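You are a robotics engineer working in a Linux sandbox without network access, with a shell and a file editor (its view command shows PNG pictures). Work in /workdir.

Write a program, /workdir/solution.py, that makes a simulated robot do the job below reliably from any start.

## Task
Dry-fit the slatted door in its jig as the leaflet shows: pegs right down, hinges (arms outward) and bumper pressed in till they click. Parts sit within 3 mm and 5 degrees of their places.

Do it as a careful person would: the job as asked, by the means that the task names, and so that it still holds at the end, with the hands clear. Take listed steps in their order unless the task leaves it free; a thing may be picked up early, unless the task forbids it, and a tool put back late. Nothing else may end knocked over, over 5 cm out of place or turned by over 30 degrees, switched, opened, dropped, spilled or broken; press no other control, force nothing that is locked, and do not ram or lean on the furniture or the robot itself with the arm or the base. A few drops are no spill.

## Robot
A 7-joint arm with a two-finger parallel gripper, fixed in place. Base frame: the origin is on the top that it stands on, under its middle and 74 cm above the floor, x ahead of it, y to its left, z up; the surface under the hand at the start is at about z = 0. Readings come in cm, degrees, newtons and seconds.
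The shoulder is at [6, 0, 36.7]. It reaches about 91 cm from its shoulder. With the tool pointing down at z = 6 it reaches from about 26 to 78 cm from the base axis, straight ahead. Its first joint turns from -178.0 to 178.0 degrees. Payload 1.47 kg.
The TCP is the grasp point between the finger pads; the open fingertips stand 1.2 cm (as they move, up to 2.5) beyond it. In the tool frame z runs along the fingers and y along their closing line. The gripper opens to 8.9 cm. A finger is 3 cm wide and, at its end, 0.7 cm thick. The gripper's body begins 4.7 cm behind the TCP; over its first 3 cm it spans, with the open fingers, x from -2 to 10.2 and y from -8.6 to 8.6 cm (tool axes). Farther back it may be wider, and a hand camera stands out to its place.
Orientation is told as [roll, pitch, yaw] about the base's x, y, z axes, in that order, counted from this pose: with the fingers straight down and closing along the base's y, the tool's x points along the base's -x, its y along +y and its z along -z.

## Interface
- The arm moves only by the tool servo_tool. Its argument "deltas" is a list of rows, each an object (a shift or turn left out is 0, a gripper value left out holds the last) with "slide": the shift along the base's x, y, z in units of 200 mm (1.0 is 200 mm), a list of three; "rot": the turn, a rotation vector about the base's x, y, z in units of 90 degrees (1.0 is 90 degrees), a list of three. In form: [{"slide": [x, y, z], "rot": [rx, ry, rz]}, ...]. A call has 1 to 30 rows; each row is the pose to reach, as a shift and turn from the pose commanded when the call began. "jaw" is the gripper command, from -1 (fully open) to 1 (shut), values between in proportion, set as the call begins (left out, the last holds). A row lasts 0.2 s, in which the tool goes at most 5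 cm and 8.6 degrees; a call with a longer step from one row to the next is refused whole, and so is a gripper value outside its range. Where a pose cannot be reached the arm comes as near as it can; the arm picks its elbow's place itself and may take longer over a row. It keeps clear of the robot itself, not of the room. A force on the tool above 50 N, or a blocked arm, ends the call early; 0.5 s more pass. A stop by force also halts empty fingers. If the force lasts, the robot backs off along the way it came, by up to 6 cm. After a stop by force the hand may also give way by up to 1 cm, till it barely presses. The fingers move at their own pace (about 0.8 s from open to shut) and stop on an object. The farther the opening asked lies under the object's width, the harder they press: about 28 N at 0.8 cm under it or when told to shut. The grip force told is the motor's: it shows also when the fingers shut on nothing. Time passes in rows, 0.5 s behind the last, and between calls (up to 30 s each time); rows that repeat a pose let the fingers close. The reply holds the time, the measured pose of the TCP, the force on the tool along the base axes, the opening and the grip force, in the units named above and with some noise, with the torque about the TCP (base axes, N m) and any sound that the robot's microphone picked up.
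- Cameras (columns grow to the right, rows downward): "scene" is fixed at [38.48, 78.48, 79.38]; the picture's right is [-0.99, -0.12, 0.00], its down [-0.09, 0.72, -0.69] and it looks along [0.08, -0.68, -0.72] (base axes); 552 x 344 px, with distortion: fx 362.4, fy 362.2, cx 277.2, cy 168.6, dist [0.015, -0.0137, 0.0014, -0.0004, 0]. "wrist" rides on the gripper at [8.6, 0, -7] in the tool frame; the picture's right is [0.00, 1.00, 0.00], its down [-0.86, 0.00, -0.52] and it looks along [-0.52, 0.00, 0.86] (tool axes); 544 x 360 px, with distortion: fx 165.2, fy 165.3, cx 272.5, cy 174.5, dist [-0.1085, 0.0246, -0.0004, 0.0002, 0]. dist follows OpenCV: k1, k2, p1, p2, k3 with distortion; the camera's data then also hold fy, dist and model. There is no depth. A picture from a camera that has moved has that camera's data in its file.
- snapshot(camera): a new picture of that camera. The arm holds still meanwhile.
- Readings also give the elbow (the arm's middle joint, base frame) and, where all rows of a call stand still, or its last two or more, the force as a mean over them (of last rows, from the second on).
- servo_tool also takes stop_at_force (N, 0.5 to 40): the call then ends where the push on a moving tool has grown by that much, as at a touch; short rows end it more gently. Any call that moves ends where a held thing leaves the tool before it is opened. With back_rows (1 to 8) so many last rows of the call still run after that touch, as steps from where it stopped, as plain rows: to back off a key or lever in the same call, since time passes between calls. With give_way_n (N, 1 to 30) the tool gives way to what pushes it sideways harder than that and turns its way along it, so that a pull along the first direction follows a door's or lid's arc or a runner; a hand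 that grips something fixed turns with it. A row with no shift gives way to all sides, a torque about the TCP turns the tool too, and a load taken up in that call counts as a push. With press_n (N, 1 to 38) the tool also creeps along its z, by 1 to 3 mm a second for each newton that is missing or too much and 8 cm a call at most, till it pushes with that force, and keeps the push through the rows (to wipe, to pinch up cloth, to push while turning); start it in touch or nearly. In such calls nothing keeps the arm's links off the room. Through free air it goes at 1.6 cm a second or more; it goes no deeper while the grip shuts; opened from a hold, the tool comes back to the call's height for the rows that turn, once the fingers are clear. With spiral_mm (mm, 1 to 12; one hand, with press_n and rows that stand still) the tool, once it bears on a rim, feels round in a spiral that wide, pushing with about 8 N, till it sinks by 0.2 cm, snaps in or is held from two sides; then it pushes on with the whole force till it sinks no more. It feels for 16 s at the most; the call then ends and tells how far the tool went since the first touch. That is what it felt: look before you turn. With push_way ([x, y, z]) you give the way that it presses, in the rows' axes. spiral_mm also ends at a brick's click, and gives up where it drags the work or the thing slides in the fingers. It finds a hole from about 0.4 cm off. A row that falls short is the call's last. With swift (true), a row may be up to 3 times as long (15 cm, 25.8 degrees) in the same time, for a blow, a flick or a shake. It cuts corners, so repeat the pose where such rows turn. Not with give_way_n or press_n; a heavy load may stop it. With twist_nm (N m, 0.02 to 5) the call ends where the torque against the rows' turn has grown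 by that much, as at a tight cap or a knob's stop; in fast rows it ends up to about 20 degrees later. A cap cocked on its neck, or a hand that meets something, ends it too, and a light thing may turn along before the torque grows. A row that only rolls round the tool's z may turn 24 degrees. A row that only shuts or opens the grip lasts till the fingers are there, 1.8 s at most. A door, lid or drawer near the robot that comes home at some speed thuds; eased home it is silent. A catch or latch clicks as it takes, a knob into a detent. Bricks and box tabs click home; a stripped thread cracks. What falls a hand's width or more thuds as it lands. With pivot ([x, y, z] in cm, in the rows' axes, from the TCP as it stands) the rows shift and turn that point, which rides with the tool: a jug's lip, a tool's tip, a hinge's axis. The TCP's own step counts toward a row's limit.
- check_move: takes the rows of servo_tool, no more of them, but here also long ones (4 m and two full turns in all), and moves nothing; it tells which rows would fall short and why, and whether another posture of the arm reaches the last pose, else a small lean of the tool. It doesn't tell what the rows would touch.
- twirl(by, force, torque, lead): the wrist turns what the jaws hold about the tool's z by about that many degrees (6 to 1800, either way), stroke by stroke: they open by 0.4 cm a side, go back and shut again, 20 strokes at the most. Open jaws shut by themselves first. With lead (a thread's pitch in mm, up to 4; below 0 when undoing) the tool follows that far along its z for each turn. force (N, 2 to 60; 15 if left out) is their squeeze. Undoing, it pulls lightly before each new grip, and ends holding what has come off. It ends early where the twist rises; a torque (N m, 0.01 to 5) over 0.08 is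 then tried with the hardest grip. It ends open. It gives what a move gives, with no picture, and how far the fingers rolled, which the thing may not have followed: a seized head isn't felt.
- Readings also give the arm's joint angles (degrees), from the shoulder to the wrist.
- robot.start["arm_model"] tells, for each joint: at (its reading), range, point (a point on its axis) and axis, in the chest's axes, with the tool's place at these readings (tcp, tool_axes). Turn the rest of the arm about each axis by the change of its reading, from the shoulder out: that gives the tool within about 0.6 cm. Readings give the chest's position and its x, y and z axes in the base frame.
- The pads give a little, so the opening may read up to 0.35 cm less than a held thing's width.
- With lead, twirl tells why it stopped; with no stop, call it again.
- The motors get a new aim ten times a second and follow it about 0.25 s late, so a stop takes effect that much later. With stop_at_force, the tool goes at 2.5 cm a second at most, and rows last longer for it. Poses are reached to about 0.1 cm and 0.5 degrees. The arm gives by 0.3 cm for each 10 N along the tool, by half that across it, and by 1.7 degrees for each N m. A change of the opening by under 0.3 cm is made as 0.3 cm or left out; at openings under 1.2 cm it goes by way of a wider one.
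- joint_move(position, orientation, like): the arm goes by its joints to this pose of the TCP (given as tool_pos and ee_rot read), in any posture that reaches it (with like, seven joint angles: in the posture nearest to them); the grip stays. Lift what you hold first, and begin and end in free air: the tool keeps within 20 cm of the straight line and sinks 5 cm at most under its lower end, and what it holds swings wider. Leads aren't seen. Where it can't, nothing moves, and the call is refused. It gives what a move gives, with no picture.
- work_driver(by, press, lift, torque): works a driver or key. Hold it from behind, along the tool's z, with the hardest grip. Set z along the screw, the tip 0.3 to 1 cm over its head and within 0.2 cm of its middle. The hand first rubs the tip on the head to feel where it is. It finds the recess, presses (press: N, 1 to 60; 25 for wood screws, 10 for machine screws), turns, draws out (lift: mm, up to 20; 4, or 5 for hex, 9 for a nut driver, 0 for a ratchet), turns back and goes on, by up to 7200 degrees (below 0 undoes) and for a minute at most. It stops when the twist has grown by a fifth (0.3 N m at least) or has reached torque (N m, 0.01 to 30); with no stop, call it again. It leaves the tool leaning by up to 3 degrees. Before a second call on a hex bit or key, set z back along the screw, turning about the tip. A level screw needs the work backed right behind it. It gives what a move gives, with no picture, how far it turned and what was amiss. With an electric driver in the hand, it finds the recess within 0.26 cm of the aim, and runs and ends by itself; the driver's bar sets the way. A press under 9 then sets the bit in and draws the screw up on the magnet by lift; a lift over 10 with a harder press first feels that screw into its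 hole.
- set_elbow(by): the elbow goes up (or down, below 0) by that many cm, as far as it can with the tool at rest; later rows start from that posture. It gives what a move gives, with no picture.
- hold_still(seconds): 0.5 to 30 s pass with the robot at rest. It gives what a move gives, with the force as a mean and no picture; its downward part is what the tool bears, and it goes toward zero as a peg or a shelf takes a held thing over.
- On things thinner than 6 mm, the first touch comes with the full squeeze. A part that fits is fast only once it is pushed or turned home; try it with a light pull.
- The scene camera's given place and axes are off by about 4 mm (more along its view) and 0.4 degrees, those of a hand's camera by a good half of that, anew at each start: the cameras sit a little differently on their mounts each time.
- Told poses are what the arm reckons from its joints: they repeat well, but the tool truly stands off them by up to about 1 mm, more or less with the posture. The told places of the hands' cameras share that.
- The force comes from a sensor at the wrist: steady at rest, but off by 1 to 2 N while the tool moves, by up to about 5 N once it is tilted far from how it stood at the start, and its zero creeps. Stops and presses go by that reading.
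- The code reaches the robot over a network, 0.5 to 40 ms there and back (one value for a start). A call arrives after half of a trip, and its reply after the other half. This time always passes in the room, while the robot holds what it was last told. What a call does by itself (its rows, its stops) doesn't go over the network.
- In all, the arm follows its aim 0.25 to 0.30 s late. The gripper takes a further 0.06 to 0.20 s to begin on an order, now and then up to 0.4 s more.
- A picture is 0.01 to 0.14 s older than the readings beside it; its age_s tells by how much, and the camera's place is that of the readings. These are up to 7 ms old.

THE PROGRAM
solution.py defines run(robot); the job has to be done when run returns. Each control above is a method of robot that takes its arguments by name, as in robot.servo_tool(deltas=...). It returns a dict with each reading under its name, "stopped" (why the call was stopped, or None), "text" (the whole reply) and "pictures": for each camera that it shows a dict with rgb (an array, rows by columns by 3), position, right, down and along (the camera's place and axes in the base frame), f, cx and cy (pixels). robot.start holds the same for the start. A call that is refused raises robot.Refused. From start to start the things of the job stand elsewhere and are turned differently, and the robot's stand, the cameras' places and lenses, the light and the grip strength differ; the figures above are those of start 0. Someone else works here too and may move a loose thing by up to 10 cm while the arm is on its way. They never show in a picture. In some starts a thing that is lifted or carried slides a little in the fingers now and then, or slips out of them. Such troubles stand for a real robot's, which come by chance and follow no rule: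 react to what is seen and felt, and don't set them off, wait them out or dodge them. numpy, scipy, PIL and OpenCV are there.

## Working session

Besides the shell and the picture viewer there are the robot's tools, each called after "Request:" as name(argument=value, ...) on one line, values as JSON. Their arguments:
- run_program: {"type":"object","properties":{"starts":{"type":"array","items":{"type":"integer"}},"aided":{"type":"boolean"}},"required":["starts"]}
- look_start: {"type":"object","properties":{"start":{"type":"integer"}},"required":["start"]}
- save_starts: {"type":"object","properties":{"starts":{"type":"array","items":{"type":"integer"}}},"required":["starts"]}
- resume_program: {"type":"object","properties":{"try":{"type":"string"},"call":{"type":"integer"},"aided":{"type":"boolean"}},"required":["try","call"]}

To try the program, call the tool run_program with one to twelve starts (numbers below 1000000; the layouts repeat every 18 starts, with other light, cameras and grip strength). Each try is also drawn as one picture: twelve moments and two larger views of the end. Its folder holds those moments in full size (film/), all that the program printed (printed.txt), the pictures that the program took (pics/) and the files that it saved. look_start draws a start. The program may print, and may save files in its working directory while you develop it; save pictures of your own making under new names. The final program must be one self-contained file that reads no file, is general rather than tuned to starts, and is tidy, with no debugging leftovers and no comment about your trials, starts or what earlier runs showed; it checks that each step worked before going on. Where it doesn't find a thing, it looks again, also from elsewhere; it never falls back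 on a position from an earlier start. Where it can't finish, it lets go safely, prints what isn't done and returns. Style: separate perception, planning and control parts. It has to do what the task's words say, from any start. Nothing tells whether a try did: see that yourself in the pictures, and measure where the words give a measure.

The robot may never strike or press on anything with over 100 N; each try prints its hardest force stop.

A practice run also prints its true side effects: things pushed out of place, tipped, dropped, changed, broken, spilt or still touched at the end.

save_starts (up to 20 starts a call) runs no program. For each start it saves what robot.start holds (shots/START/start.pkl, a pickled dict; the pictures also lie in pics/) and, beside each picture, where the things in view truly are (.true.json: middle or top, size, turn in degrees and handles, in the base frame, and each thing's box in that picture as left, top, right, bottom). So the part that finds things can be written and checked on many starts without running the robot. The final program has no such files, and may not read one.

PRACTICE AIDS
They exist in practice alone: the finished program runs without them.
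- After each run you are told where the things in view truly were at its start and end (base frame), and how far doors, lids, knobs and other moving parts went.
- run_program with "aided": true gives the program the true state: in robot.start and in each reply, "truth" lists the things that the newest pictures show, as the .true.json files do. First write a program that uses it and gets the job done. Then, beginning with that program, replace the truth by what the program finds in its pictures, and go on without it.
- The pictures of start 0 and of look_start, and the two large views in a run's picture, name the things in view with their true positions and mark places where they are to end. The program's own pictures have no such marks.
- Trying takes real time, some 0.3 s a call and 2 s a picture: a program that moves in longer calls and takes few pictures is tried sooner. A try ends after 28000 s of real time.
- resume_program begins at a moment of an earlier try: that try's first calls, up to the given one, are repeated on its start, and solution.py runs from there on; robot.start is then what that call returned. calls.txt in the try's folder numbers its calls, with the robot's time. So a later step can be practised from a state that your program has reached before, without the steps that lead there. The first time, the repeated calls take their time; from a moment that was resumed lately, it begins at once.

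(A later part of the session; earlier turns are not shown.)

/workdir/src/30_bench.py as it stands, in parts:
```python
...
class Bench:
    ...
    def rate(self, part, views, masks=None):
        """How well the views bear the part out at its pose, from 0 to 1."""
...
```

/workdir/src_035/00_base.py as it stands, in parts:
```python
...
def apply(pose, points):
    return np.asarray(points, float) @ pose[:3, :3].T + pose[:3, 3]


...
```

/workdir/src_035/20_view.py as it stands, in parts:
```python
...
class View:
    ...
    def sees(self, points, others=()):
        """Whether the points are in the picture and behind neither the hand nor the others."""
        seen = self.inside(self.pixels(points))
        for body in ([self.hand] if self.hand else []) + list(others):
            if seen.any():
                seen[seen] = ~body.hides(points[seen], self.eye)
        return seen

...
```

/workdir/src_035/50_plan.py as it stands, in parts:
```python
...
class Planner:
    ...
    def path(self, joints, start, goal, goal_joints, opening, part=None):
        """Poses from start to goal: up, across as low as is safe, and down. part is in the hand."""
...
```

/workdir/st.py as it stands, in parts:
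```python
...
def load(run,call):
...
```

```bash
cd /workdir; cat > t47.py <<'EOF'
from st import *
for run in ('035_start130','035_start131'):
  for fn in sorted(glob.glob('runs/%s/s*_last.jpg'%run)):
    c=int(os.path.basename(fn)[1:5]); b,V,f=load(run,c); p=f[0]
    pts=apply(p.pose,p.shape.cloud)
    print(c,p.kind.name,'%.2f'%V[0].sees(pts,[x for x in b.bodies if x is not p]).mean(),'%.2f'%b.rate(p,V),end=' | ')
EOF
timeout 570 python3 t47.py; awk '$1>=589 && $1<=613' runs/035_start131/log.txt | cut -c1-200;  awk '$1>=545 && $1<=587' runs/035_start128/log.txt | cut -c1-200; awk '$1>=683 && $1<=729' runs/035_start128/log.txt | cut -c1-200
```

```text
48 hinge stile 0.91 0.81 | 65 hinge stile 0.92 0.80 | 83 bumper stile 0.92 0.78 | 100 rail 1.00 0.88 | 142 rail 1.00 0.82 | 170 peg 0.60 0.40 | 206 peg 0.60 0.52 | 229 peg 0.60 0.50 | 256 peg 0.60 0.50 | 293 slat 1.00 0.65 | 345 slat 1.00 0.62 | 362 slat 1.00 0.65 | 379 slat 1.00 0.63 | 403 slat 1.00 0.63 | 433 slat 1.00 0.73 | 469 hinge 0.84 0.49 | 524 hinge 1.00 0.50 | 555 hinge 1.00 0.56 | 1647 hinge 1.00 0.50 | 1679 hinge 1.00 0.58 | 1744 bumper 1.00 0.67 | 1773 bumper 1.00 0.87 | 1845 bumper 0.36 0.17 | 1960 bumper 1.00 0.41 | 1988 bumper 1.00 0.88 | 2016 bumper 1.00 1.08 | 51 hinge stile 0.82 0.81 | 69 bumper stile 0.92 0.76 | 99 rail 0.92 0.80 | 127 rail 0.94 0.84 | 157 peg 0.60 0.61 | 180 peg 0.60 0.51 | 204 peg 0.60 0.46 | 242 peg 0.60 0.52 | 266 slat 0.61 0.61 | 289 slat 0.61 0.57 | 324 slat 0.61 0.69 | 341 slat 0.61 0.70 | 361 slat 0.61 0.61 | 391 slat 0.61 0.66 | 410 hinge 0.84 0.58 | 470 hinge 0.99 0.69 | 503 hinge 1.00 0.59 | 566 bumper 0.95 0.60 | 595 bumper 1.00 0.91 | 628 bumper 1.00 0.94 | 657 bumper 1.00 0.81 | 589 inspect bumper 0.64(-31.0,0.2,1.9 T85) 0.40(-30.6,0.1,2.3 T172) 0.39(-30.6,0.1,1.8 T163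)
589 TURN bumper 3.47 [-29.00 -0.54 3.99 | 179.8 -60.0 158.6] [-29.25 1.34 4.20 | -180.0 29.9 30.1]
595 last look bumper 0.91 moved 0.10 0.0
598 gripped 0.00 of 1.56 [-0.49  0.81 -1.25] off 0.07 0.26
600 SETBACK the bumper is not as it was seen
613 inspect bumper 0.14(-35.5,-2.5,1.8 T92) 0.11(-34.8,-2.9,2.3 T75) 0.08(-27.7,-3.3,1.8 T12)
613 inspect bumper 0.66(-36.7,-2.9,1.9 T85) 0.16(-17.0,-13.6,1.3 T28) 0.12(-22.6,-13.4,1.8 T98)
546   home? hinge 0.45 True [-0.02 0.02 0.00 | 0.0 -0.0 0.9] 0.07
549   top at 0.26 True
550     push [ 0.   -0.01 -0.01] [ 0.9 -0.1  2.9] [-0.1, -0.09, 0.01] []
551     push [ 0.04 -0.03 -0.02] [-0.6  0.1  8.3] [-0.16, -0.07, 0.01] []
552     push [ 0.   -0.01 -0.03] [ 0.6 -0.6 11.5] [-0.13, -0.07, 0.01] []
553     push [ 0.    0.   -0.03] [-0.1 -0.5 17.1] [-0.16, -0.03, 0.01] []
554     push [-0.01  0.01 -0.04] [-0.6  0.  21. ] [-0.2, -0.07, 0.0] []
555     push [-0.02  0.01 -0.04] [-1.6  0.2 26.7] [-0.19, 0.01, -0.01] []
556     push [-0.04  0.02 -0.04] [-0.6  0.8 29.4] [-0.22, -0.01, -0.02] []
557     push [-0.05  0.03 -0.05] [-0.8  0.7 33.3] [-0.2, 0.02, -0.03] []
558     push [-0.08  0.09 -0.07] [-2.4  0.  39. ] [-0.24, 0.04, -0.02] []
559     push [-0.09  0.1  -0.07] [-2.4  0.  42.9] [-0.29, 0.08, -0.02] []
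560     push [-0.13  0.07 -0.09] [-1.8  0.3 44.2] [-0.28, 0.06, -0.04] ['snap']
562 SETBACK the hinge is not as it was seen
572 inspect hinge 0.48(-10.1,7.8,5.9 T0) 0.45(-10.1,7.9,6.0 T1) 0.24(-7.9,7.1,4.3 T86)
574   home? hinge 0.49 True [-0.11 -0.03 -0.00 | -0.0 -0.0 0.3] 0.12
578   top at 0.26 True
579     push [ 0.05  0.01 -0.01] [-0.2  0.1  2.6] [-0.17, -0.08, 0.01] []
580     push [ 0.05 -0.01 -0.02] [-0.2  0.4  7.4] [-0.16, -0.04, 0.01] []
581     push [ 0.04  0.   -0.02] [-0.4 -0.5 10.5] [-0.16, -0.03, 0.01] []
582     push [ 0.06  0.   -0.03] [-1.3 -0.3 15.6] [-0.21, 0.01, 0.01] []
583     push [ 0.01 -0.01 -0.04] [ 0.  -0.4 17.9] [-0.1, -0.01, 0.01] []
584     push [ 0.   -0.02 -0.05] [-1.2  0.3 23.4] [-0.12, -0.01, -0.01] []
585     push [-0.03  0.01 -0.15] [-0.6  0.1 25. ] [-0.26, -0.01, 0.0] ['snap']
587 DONE 13 hinge 1052.9
683 inspect hinge 0.46(-22.3,-5.3,2.6 T87) 0.46(-22.3,-5.3,2.6 T86) 0.31(-22.0,-5.6,1.7 T100)
683 TURN hinge 3.43 [-25.12 -4.22 4.89 | -155.3 19.6 -170.0] [-23.80 -1.64 7.12 | 179.8 -65.0 -164.8]
687 last look hinge 0.48 moved 0.12 4.2
690 gripped 0.00 of 1.24 [-0.19  0.65 -0.47] off 0.10 0.34
692 SETBACK the hinge is not as it was seen
702 inspect hinge 0.50(-21.7,-5.3,2.7 T87) 0.50(-21.7,-5.3,2.7 T87) 0.49(-21.7,-5.3,2.7 T87)
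702 TURN hinge 3.67 [-19.28 -4.40 5.34 | 177.2 1.0 -68.5] [-23.12 -3.52 4.99 | 166.1 -29.2 -132.9]
706 last look hinge 0.51 moved 0.08 1.1
710 gripped 1.23 of 1.15 [-0.22  0.72 -0.97] off 0.03 0.19
714 in hand 0.56 [-0.03 0.03 -0.01 | 0.0 -0.2 0.1] drift 0.01 0.01 jig 0.18
716   lowered True [-0.06 -0.01 0.06 | 0.0 0.1 -0.2] [0.2 1.  0. ] [-0.15, -0.03, -0.06]
729 inspect hinge 0.49(-26.7,-2.7,2.7 T88) 0.49(-26.7,-2.7,2.7 T88) 0.49(-26.7,-2.7,2.7 T88)
729 TURN hinge 1.70 [-28.71 -0.33 4.46 | 179.2 32.7 130.0] [-24.89 -1.10 7.32 | 179.9 -55.0 -134.9]
```

```bash
cd /workdir; ls; wc -l src/*; cat src/70_job.py
```

```text
__pycache__
build.sh
cov.py
dl.py
dv.py
e1.py
e2.py
e3.py
e4.py
e5.py
e6.py
e7.py
e8.py
e9.py
ed.py
fin.py
kin.py
lg.sh
mk.py
mo.py
o40.txt
o52.txt
o56.txt
o58.txt
pics
runs
shots
solution.py
src
src_018
src_028
src_035
st.py
start0
t1.py
t10.py
t11.py
t12.py
t13.py
t2.py
t20.py
t21.py
t3.py
t30.py
t31.py
t32.py
t33.py
t34.py
t35.py
t36.py
t37.py
t38.py
t39.py
t4.py
t40.py
t41.py
t42.py
t43.py
t44.py
t45.py
t46.py
t47.py
t5.py
t50.py
t51.py
t52.py
t53.py
t54.py
t55.py
t56.py
t57.py
t58.py
t59.py
t6.py
t60.py
t61.py
t62.py
t63.py
t64.py
t65.py
t66.py
t67.py
t7.py
t70.py
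t71.py
t72.py
t73.py
t8.py
t9.py
t_body.py
tab.py
v
x_collect.py
x_dev.py
x_settle.py
x_survey.py
x_t1.py
x_t2.py
   106 src/00_base.py
   156 src/10_shape.py
    87 src/12_parts.py
   260 src/20_view.py
   183 src/25_search.py
   349 src/30_bench.py
   106 src/40_kin.py
    24 src/45_room.py
    79 src/48_grasps.py
   268 src/50_plan.py
   139 src/60_arm.py
   211 src/65_scout.py
   387 src/70_job.py
  2355 total
# ======================================================================================
# Control: handling the parts
# ======================================================================================

# The ways in which a part may have slid between the pads.
SLIDES = [shift(x, 0, z) @ turn(Y, pitch)
          for x in either_way(0, 0.4) for z in (0, 0.35) for pitch in either_way(0, 6, 12)]
LONG_SLIDES = [shift(x) for x in either_way(*np.arange(0.8, 6, 0.4))]


class Hand:
    """Picks parts up, sets them down, and fits them into their seats."""

    def __init__(self, arm, bench, planner, scout):
        self.arm, self.bench, self.planner, self.scout = arm, bench, planner, scout
        self.part = self.grasp = self.held = self.source = None
        self.drift, self.heard = np.eye(4), 0

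    def _reckoned(self, tool):
        """The pose to tell the arm so that the tool truly gets there."""
        return inverse(self.drift) @ tool

    def pick(self, move):
        """Takes the part after a last look at it."""
        arm, part, grasp = self.arm, move.part, move.grasp
        part.pose = move.stance
        self.planner.misses.append((grasp, part.place))
        self.scout.travel(backed(part.pose @ grasp.entry, 5))
        arm.grip(grasp.opening + 1.5 * part.kind.is_small)
        view = self.scout.view()
        shown = self.bench.refit(part, [view])
        log('last look', part.kind.name, '%.2f' % part.score, 'moved %.2f %.1f' % gap(part.pose, move.stance))  #dev
        snap('last', [view], [part], self.bench)  #dev
        if not shown or part.shape.apart(part.pose, move.stance) > 0.6:
            raise Astray(part)
        self.drift = view.drift
        entry = self._reckoned(part.pose @ grasp.entry)
        if part.kind.is_small:
            arm.grip(grasp.opening)
        if arm.feel(entry, 7, 0.3):
            self._give_up(part)
        arm.trim(entry)
        if part.kind is PEGS and lean(part.pose[:3, 2]) > 45:
            arm.feel(raised(arm.aim, -0.35), 3, 0.1)
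        arm.grip(0)
        log('gripped %.2f of %.2f' % (arm.opening, grasp.width), arm.force, 'off %.2f %.2f' % gap(arm.pose, entry))  #dev
        askew = 0 if part.is_level or part.shape.is_round else 0.5 * (grasp.opening - grasp.width)
        if not -0.45 < arm.opening - grasp.width < 0.32 + askew:
            arm.grip(grasp.opening)
            self._give_up(part)
        self.planner.misses.pop()
        self.part, self.grasp, self.source, self.heard = part, grasp, part.pose, len(arm.sounds)
        self.held = shift(*(inverse(arm.pose) @ entry)[:3, 3] * (1, 0, 1)) @ grasp.held
        part.pose = self.drift @ arm.pose @ self.held
        arm.line(raised(arm.aim, part.kind.entry + 0.7), 0.6)
        self._still_holding()

    def _give_up(self, part):
        self.arm.line(backed(self.arm.aim, 5))
        raise Astray(part)

    @property
    def is_holding(self):
        return bool(self.part) and self.arm.opening > self.grasp.width - 0.6

    def _still_holding(self):
        self.part.pose = self.drift @ self.arm.pose @ self.held
        if not self.is_holding:
            raise Setback(f"the {self.part.kind.name} slipped out")

    def measure(self, wary=False):
        """Looks how the part sits in the fingers, and where the hand truly is.
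        If the part does not show where it should, or if wary, it may have slid. Returns the view."""
        def trial(held):
            part.pose = tool @ held
            fit(part, [view], belief, (6, 3, 2), self.bench.bodies)
            return support(part, [view], self.bench.bodies), inverse(tool) @ part.pose

        part, view = self.part, self.scout.view()
        self.drift = view.drift
        tool = self.drift @ self.arm.pose
        axes = block_diag(tool[:3, :3], tool[:3, :3])
        belief = axes @ np.diag(1 / np.array([0.08, 0.05, 0.05, *np.radians([0.4, 1.0, 0.4])]) ** 2) @ axes.T
        borne, held = trial(self.held)
        if wary or borne < 1.25 * part.kind.trust and part.kind is not PEGS:
            pads = shift(z=finger_reach(self.grasp.width) - 0.5)
            slides = SLIDES if part.kind.is_small else SLIDES + LONG_SLIDES
            best, slid = max((trial(pads @ slide @ inverse(pads) @ self.held) for slide in slides), key=lambda t: t[0])
            log('  slid? %.2f %.2f' % (borne, best), ps(slid @ inverse(self.held)))  #dev
            if best > max(1.3 * borne, 1.1 * part.kind.trust):
                borne, held = best, slid
        part.pose, part.score = tool @ held, borne
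        log('in hand %.2f' % borne, ps(held @ inverse(self.held)), 'drift %.2f %.2f' % gap(tool, self.arm.pose), 'jig %.2f' % self.bench.jig_support([view]))  #dev
        snap('held', [view], [part], self.bench)  #dev
        self.held = held
        return view

    def carry(self, target, height):
        """Brings the part to that height over the target."""
        self.part.pose = self.arm.aim @ self.held
        self.scout.travel(raised(target @ inverse(self.held), height), self.part)
        self._still_holding()

    def let_go(self):
        arm, part = self.arm, self.part
        part.pose = self.drift @ arm.pose @ self.held
        arm.grip(self.grasp.opening)
        self.part = None
        arm.line(backed(arm.aim, 2), 0.5)
        arm.line(backed(arm.aim, 3))

    def lower(self, target, force=5):
        """Lowers the part onto the target. Returns how far above it the part has touched."""
        arm, goal = self.arm, self._reckoned(target @ inverse(self.held))
        height = arm.pose[2, 3] - goal[2, 3]
        arm.line(raised(goal, height - 0.3), 0.5)
        arm.trim(raised(goal, height - 0.3))
        arm.feel(raised(arm.aim, -height - 0.2), force, 0.12)
        self._still_holding()
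        log('  lowered', bool(arm.stopped), ps(inverse(arm.pose) @ goal), arm.force, arm.reply['torque'])  #dev
        return arm.pose[2, 3] - goal[2, 3]

    def place(self, target, entry=0.0):
        """Brings the part to the target, feeling for the way in from the height entry, and lets go of it.
        Returns whether it did; if the part does not go in, it stays in the hand."""
        arm, part = self.arm, self.part
        play = 0.4 if part.kind.is_small else 0.25
        self.carry(target, entry + 0.9)
        for attempt, width in enumerate((2.5, 4, 6)):
            view = self.measure(wary=attempt > 0)
            amiss = part.score < 0.15 and part.kind is not PEGS
            if entry and (amiss or self.bench.jig_support([view]) < 0.2):
                break
            above = self.lower(target, 8 if entry else 4)
            if entry and play < above < entry + 1.2:
                above -= arm.press(10, spiral_mm=width)
                self.bench.jig_in_doubt = True
                log('  spiral %.2f' % above, arm.force, str(arm.stopped)[:50])  #dev
                self._still_holding()
            if above < max(play, 0.6 * entry * part.kind.is_small) or not entry:
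                self.let_go()
                return True
            arm.line(raised(arm.aim, max(entry + 0.9 - above, 0.8)), 0.5)
        return False

    def put_back(self):
        """Frees the hand. What it still holds goes back to where it came from, or else straight down."""
        if self.is_holding:
            with contextlib.suppress(Setback):
                self.place(self.source)
        if self.is_holding:
            self.arm.feel(raised(self.arm.aim, -self.arm.aim[2, 3]), 5, 0.5)
        if self.part:
            self.let_go()

    def press_in(self, part, seat):
        """Pushes on the part's top with the shut fingertips: a peg right down, the others till they click.
        Returns whether it is home."""
        arm, pose = self.arm, seat.pose(self.bench.jig)
        tool = self.planner.prod(apply(pose, (-0.1 * (part.kind is HINGES), 0, part.shape.high[2])), arm.aim, part)
        if tool is None:
            raise Setback(f"the {part.kind.name} cannot be pressed")
        tool = self._reckoned(tool)
        if gap(arm.aim, tool)[0] > 8 or gap(arm.aim, tool)[1] > 20:
            self.scout.travel(raised(tool, 3))
        arm.grip(0)
        arm.line(raised(tool, 1.4))
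        touched = arm.feel(raised(tool, -0.5), 4, 0.15)
        height = arm.pose[2, 3] - tool[2, 3]
        log('  top at %.2f' % height, touched)  #dev
        if touched and part.kind is PEGS:
            height = arm.push(10 if height < 0.2 else 25) - tool[2, 3]
        elif touched and height < 0.6:
            for force in (45, 48.5):
                seat.clicked = self._has_clicked(seat)
                if not seat.clicked:
                    arm.push(force)
        arm.line(raised(arm.aim, 3))
        seat.clicked = self._has_clicked(seat)
        return touched and (height < 0.3 if part.kind is PEGS else height < 0.6 and seat.clicked)

    def _has_clicked(self, seat):
        """Whether the seat's part has clicked home, going by what was heard since the last pick."""
        sounds, self.heard = [sound for sound in self.arm.sounds[self.heard:] if sound != "thud"], len(self.arm.sounds)
        return sounds[-1] != "pop" if sounds else seat.clicked

    def rake_out(self, part):
        """Pushes a small part that the fingers cannot get around into the open."""
        arm, plan = self.arm, self.planner.rake(part)
        if not plan:
            raise Astray(part, "cannot be taken as it lies")
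        tool, way = plan
        self.scout.travel(raised(tool, 5))
        arm.grip(0)
        tool = inverse(self.scout.view().drift) @ tool
        arm.line(raised(tool, 3))
        if arm.feel(tool, 4, 0.2):
            arm.line(raised(arm.aim, 0.15))
        if arm.pose[2, 3] < tool[2, 3] + 0.5:
            arm.feel(shift(*way) @ arm.aim, 8, 0.4)
            part.pose = shift(*(arm.pose - tool)[:2, 3] - 0.7 * unit(way)[:2]) @ part.pose
        log('raked', ps(arm.pose), ps(tool), way, arm.force, arm.stopped)  #dev
        arm.line(raised(arm.aim, 5))

    def draw_nearer(self, part):
        """Draws a part that lies out of reach toward the robot, under the shut fingertips."""
        arm, plan = self.arm, self.planner.drag(part)
        if not plan:
            raise Setback(f"the {part.kind.name} cannot be reached")
        tool, way = plan
        self.scout.travel(backed(tool, 5))
        arm.grip(0)
        arm.line(raised(tool, 1))
        if arm.feel(raised(tool, -0.7), 4, 0.1):
            start = arm.pose
            arm.line(shift(*way) @ arm.aim, 0.8, press_n=6, push_way=[0, 0, -1])
            log('dragged', ps(arm.pose), ps(start), arm.force, arm.stopped)  #dev
            arm.aim = arm.pose
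            part.pose = shift(*(arm.pose - start)[:2, 3]) @ part.pose
        arm.line(raised(arm.aim, 4))


class Astray(Setback):
    """A setback after which a part has to be looked for again."""

    def __init__(self, part, trouble="is not as it was seen"):
        super().__init__(f"the {part.kind.name} {trouble}")
        self.part = part


# ======================================================================================
# The job
# ======================================================================================

class Job:
    def __init__(self, robot):
        self.arm, self.bench = Arm(robot), Bench()
        self.planner = Planner(self.arm.kinematics, self.bench)
        self.scout = Scout(self.arm, self.bench, self.planner)
        self.hand = Hand(self.arm, self.bench, self.planner, self.scout)

    def sees_home(self, part, seat):
        """Looks at the part, from a second side if need be. Returns whether it sits in the seat."""
        bench, views = self.bench, [self.scout.view()]
        for _ in range(2):
            part.is_level = False
            shown = bench.refit(part, views, spread(0.3, 0.15, 1.5, 2))
            if shown:
                bench.level(part, views)
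            snap('check', views, [part], self.bench)  #dev
            log('  home?', part.kind.name, '%.2f' % part.score, part.is_level, ps(inverse(seat.pose(bench.jig)) @ part.pose), '%.2f' % part.shape.apart(part.pose, seat.pose(bench.jig)))  #dev
            if shown and seat.holds(part, bench.jig) and (part.is_level or part.kind.is_small) or len(views) > 1:
                break
            views += self.scout.look(part.middle, 14, views)
        if not shown:
            raise Astray(part)
        return seat.holds(part, bench.jig)

    def finish(self, part, seat):
        """Makes sure that a part in its seat is home, and books it there."""
        if not part.shape.is_round and not self.sees_home(part, seat):
            self.bench.jig_in_doubt = True
            return
        if part.kind.is_small and not self.hand.press_in(part, seat):
            raise Astray(part)
        seat.book(part, self.bench.jig)
        log('DONE', self.bench.seats.index(seat), part.kind.name, self.arm.reply['time'])  #dev
        snap('done', [], [], self.bench)  #dev

    def fit(self, move, seat):
        """Takes a part to its seat. If it does not go in, it is put back, and the seat is looked at."""
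        hand, kind = self.hand, seat.kind
        log('MOVE', kind.name, '%.2f' % move.cost, ps(inverse(self.bench.jig.pose) @ move.stance @ move.grasp.entry))  #dev
        hand.pick(move)
        seat.clicked = False
        if hand.place(move.target, kind.entry):
            move.part.pose = move.target
            return self.finish(move.part, seat)
        hand.put_back()
        self.scout.review()
        if self.bench.missing(kind):
            self.scout.inspect(kind, move.target[:3, 3], 3)
        raise Astray(move.part)

    def make_handy(self, part):
        """Brings a part that cannot be taken to its seat as it lies into a better position."""
        hand, planner = self.hand, self.planner
        if part.kind.is_small:
            spots = planner.free_spots(part)
            move = planner.stand_up(part, spots) or planner.lay_out(part, spots)
            if move:
                log('TURN', part.kind.name, '%.2f' % move.cost, ps(inverse(self.bench.jig.pose) @ move.stance @ move.grasp.entry), ps(inverse(self.bench.jig.pose) @ move.target @ inverse(move.grasp.held)))  #dev
                hand.pick(move)
                hand.place(move.target)
            else:
                hand.rake_out(part)
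        else:
            hand.draw_nearer(part)
        self.scout.find_again(part)

    def advance(self, seat):
        """Does the next thing that filling the seat takes."""
        bench = self.bench
        if bench.jig_in_doubt:
            self.scout.review()
        if not bench.loose(seat.kind):
            self.scout.search(seat.kind)
        goal = seat.pose(bench.jig)[:3, 3]
        parts = sorted(bench.loose(seat.kind), key=lambda part: np.linalg.norm(part.place - goal))
        if seat.holds(parts[0], bench.jig):
            return self.finish(parts[0], seat)
        for part in parts:
            if part.is_vague:
                return self.scout.find_again(part)
            move = self.planner.into_seat(part, seat)
            if move:
                return self.fit(move, seat)
        self.make_handy(parts[0])

    def recover(self, setback, thoroughly):
        """Frees the hand, and looks for the part that went astray, or for everything."""
        part = getattr(setback, "part", None) or self.hand.part
        self.hand.put_back()
        with contextlib.suppress(Setback):
            if thoroughly:
                self.scout.survey_again()
            elif part in self.bench.parts and not self.scout.find_again(part):
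                self.scout.search(part.kind)

    def fill(self, seat):
        setbacks = 0
        for _ in range(14):
            try:
                self.advance(seat)
            except Setback as setback:
                log('SETBACK', setback)  #dev
                setbacks += 1
                self.recover(setback, setbacks % 4 == 0)
            if seat.part:
                return
        raise Setback(f"a {seat.kind.name} could not be fitted")

    def door_is_whole(self):
        """Looks the door over. A part on the pegged frame that no longer shows in its seat counts as loose again."""
        bench, views = self.bench, self.scout.review()
        log('door', ' '.join('%.2f' % (bench.rate(s.part, views) / s.kind.trust) for s in bench.seats if s.part))  #dev
        for seat in bench.seats:
            if not seat.part: continue  #dev
            part, closer = seat.part, []
            if seat.kind.home is SLAT_SIDE and bench.rate(part, views) < 0.7 * seat.kind.trust:
                for _ in range(2):
                    closer += self.scout.look(part.middle, 13, closer)
                log('doubt', bench.seats.index(seat), bench.rate(part, closer))  #dev
                if bench.rate(part, closer) < 0.7 * seat.kind.trust:
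                    seat.clear()
                    self.scout.find_again(part)
        if SKIP: return True  #dev
        return all(seat.part for seat in bench.seats)

    def assemble(self):
        for attempt in range(3):
            with contextlib.suppress(Setback if attempt < 2 else ()):
                self.scout.survey()
                break
        for _ in range(3):
            for seat in self.bench.seats:
                if self.bench.seats.index(seat) in SKIP: continue  #dev
                if not seat.part:
                    self.fill(seat)
            if self.door_is_whole():
                return
        raise Setback("a part does not stay in its seat")

    def run(self):
        try:
            self.assemble()
            print("Done: the door is dry-fitted.")
        except Setback as trouble:
            undone = ", ".join(seat.kind.name for seat in self.bench.seats if not seat.part)
            print(f"Stopped, since {trouble}. Not done: {undone or 'the last check'}.")
        with contextlib.suppress(Setback):
            self.hand.put_back()
            self.arm.line(raised(self.arm.aim, max(0, 20 - self.arm.aim[2, 3])))


def run(robot):
    Job(robot).run()
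```

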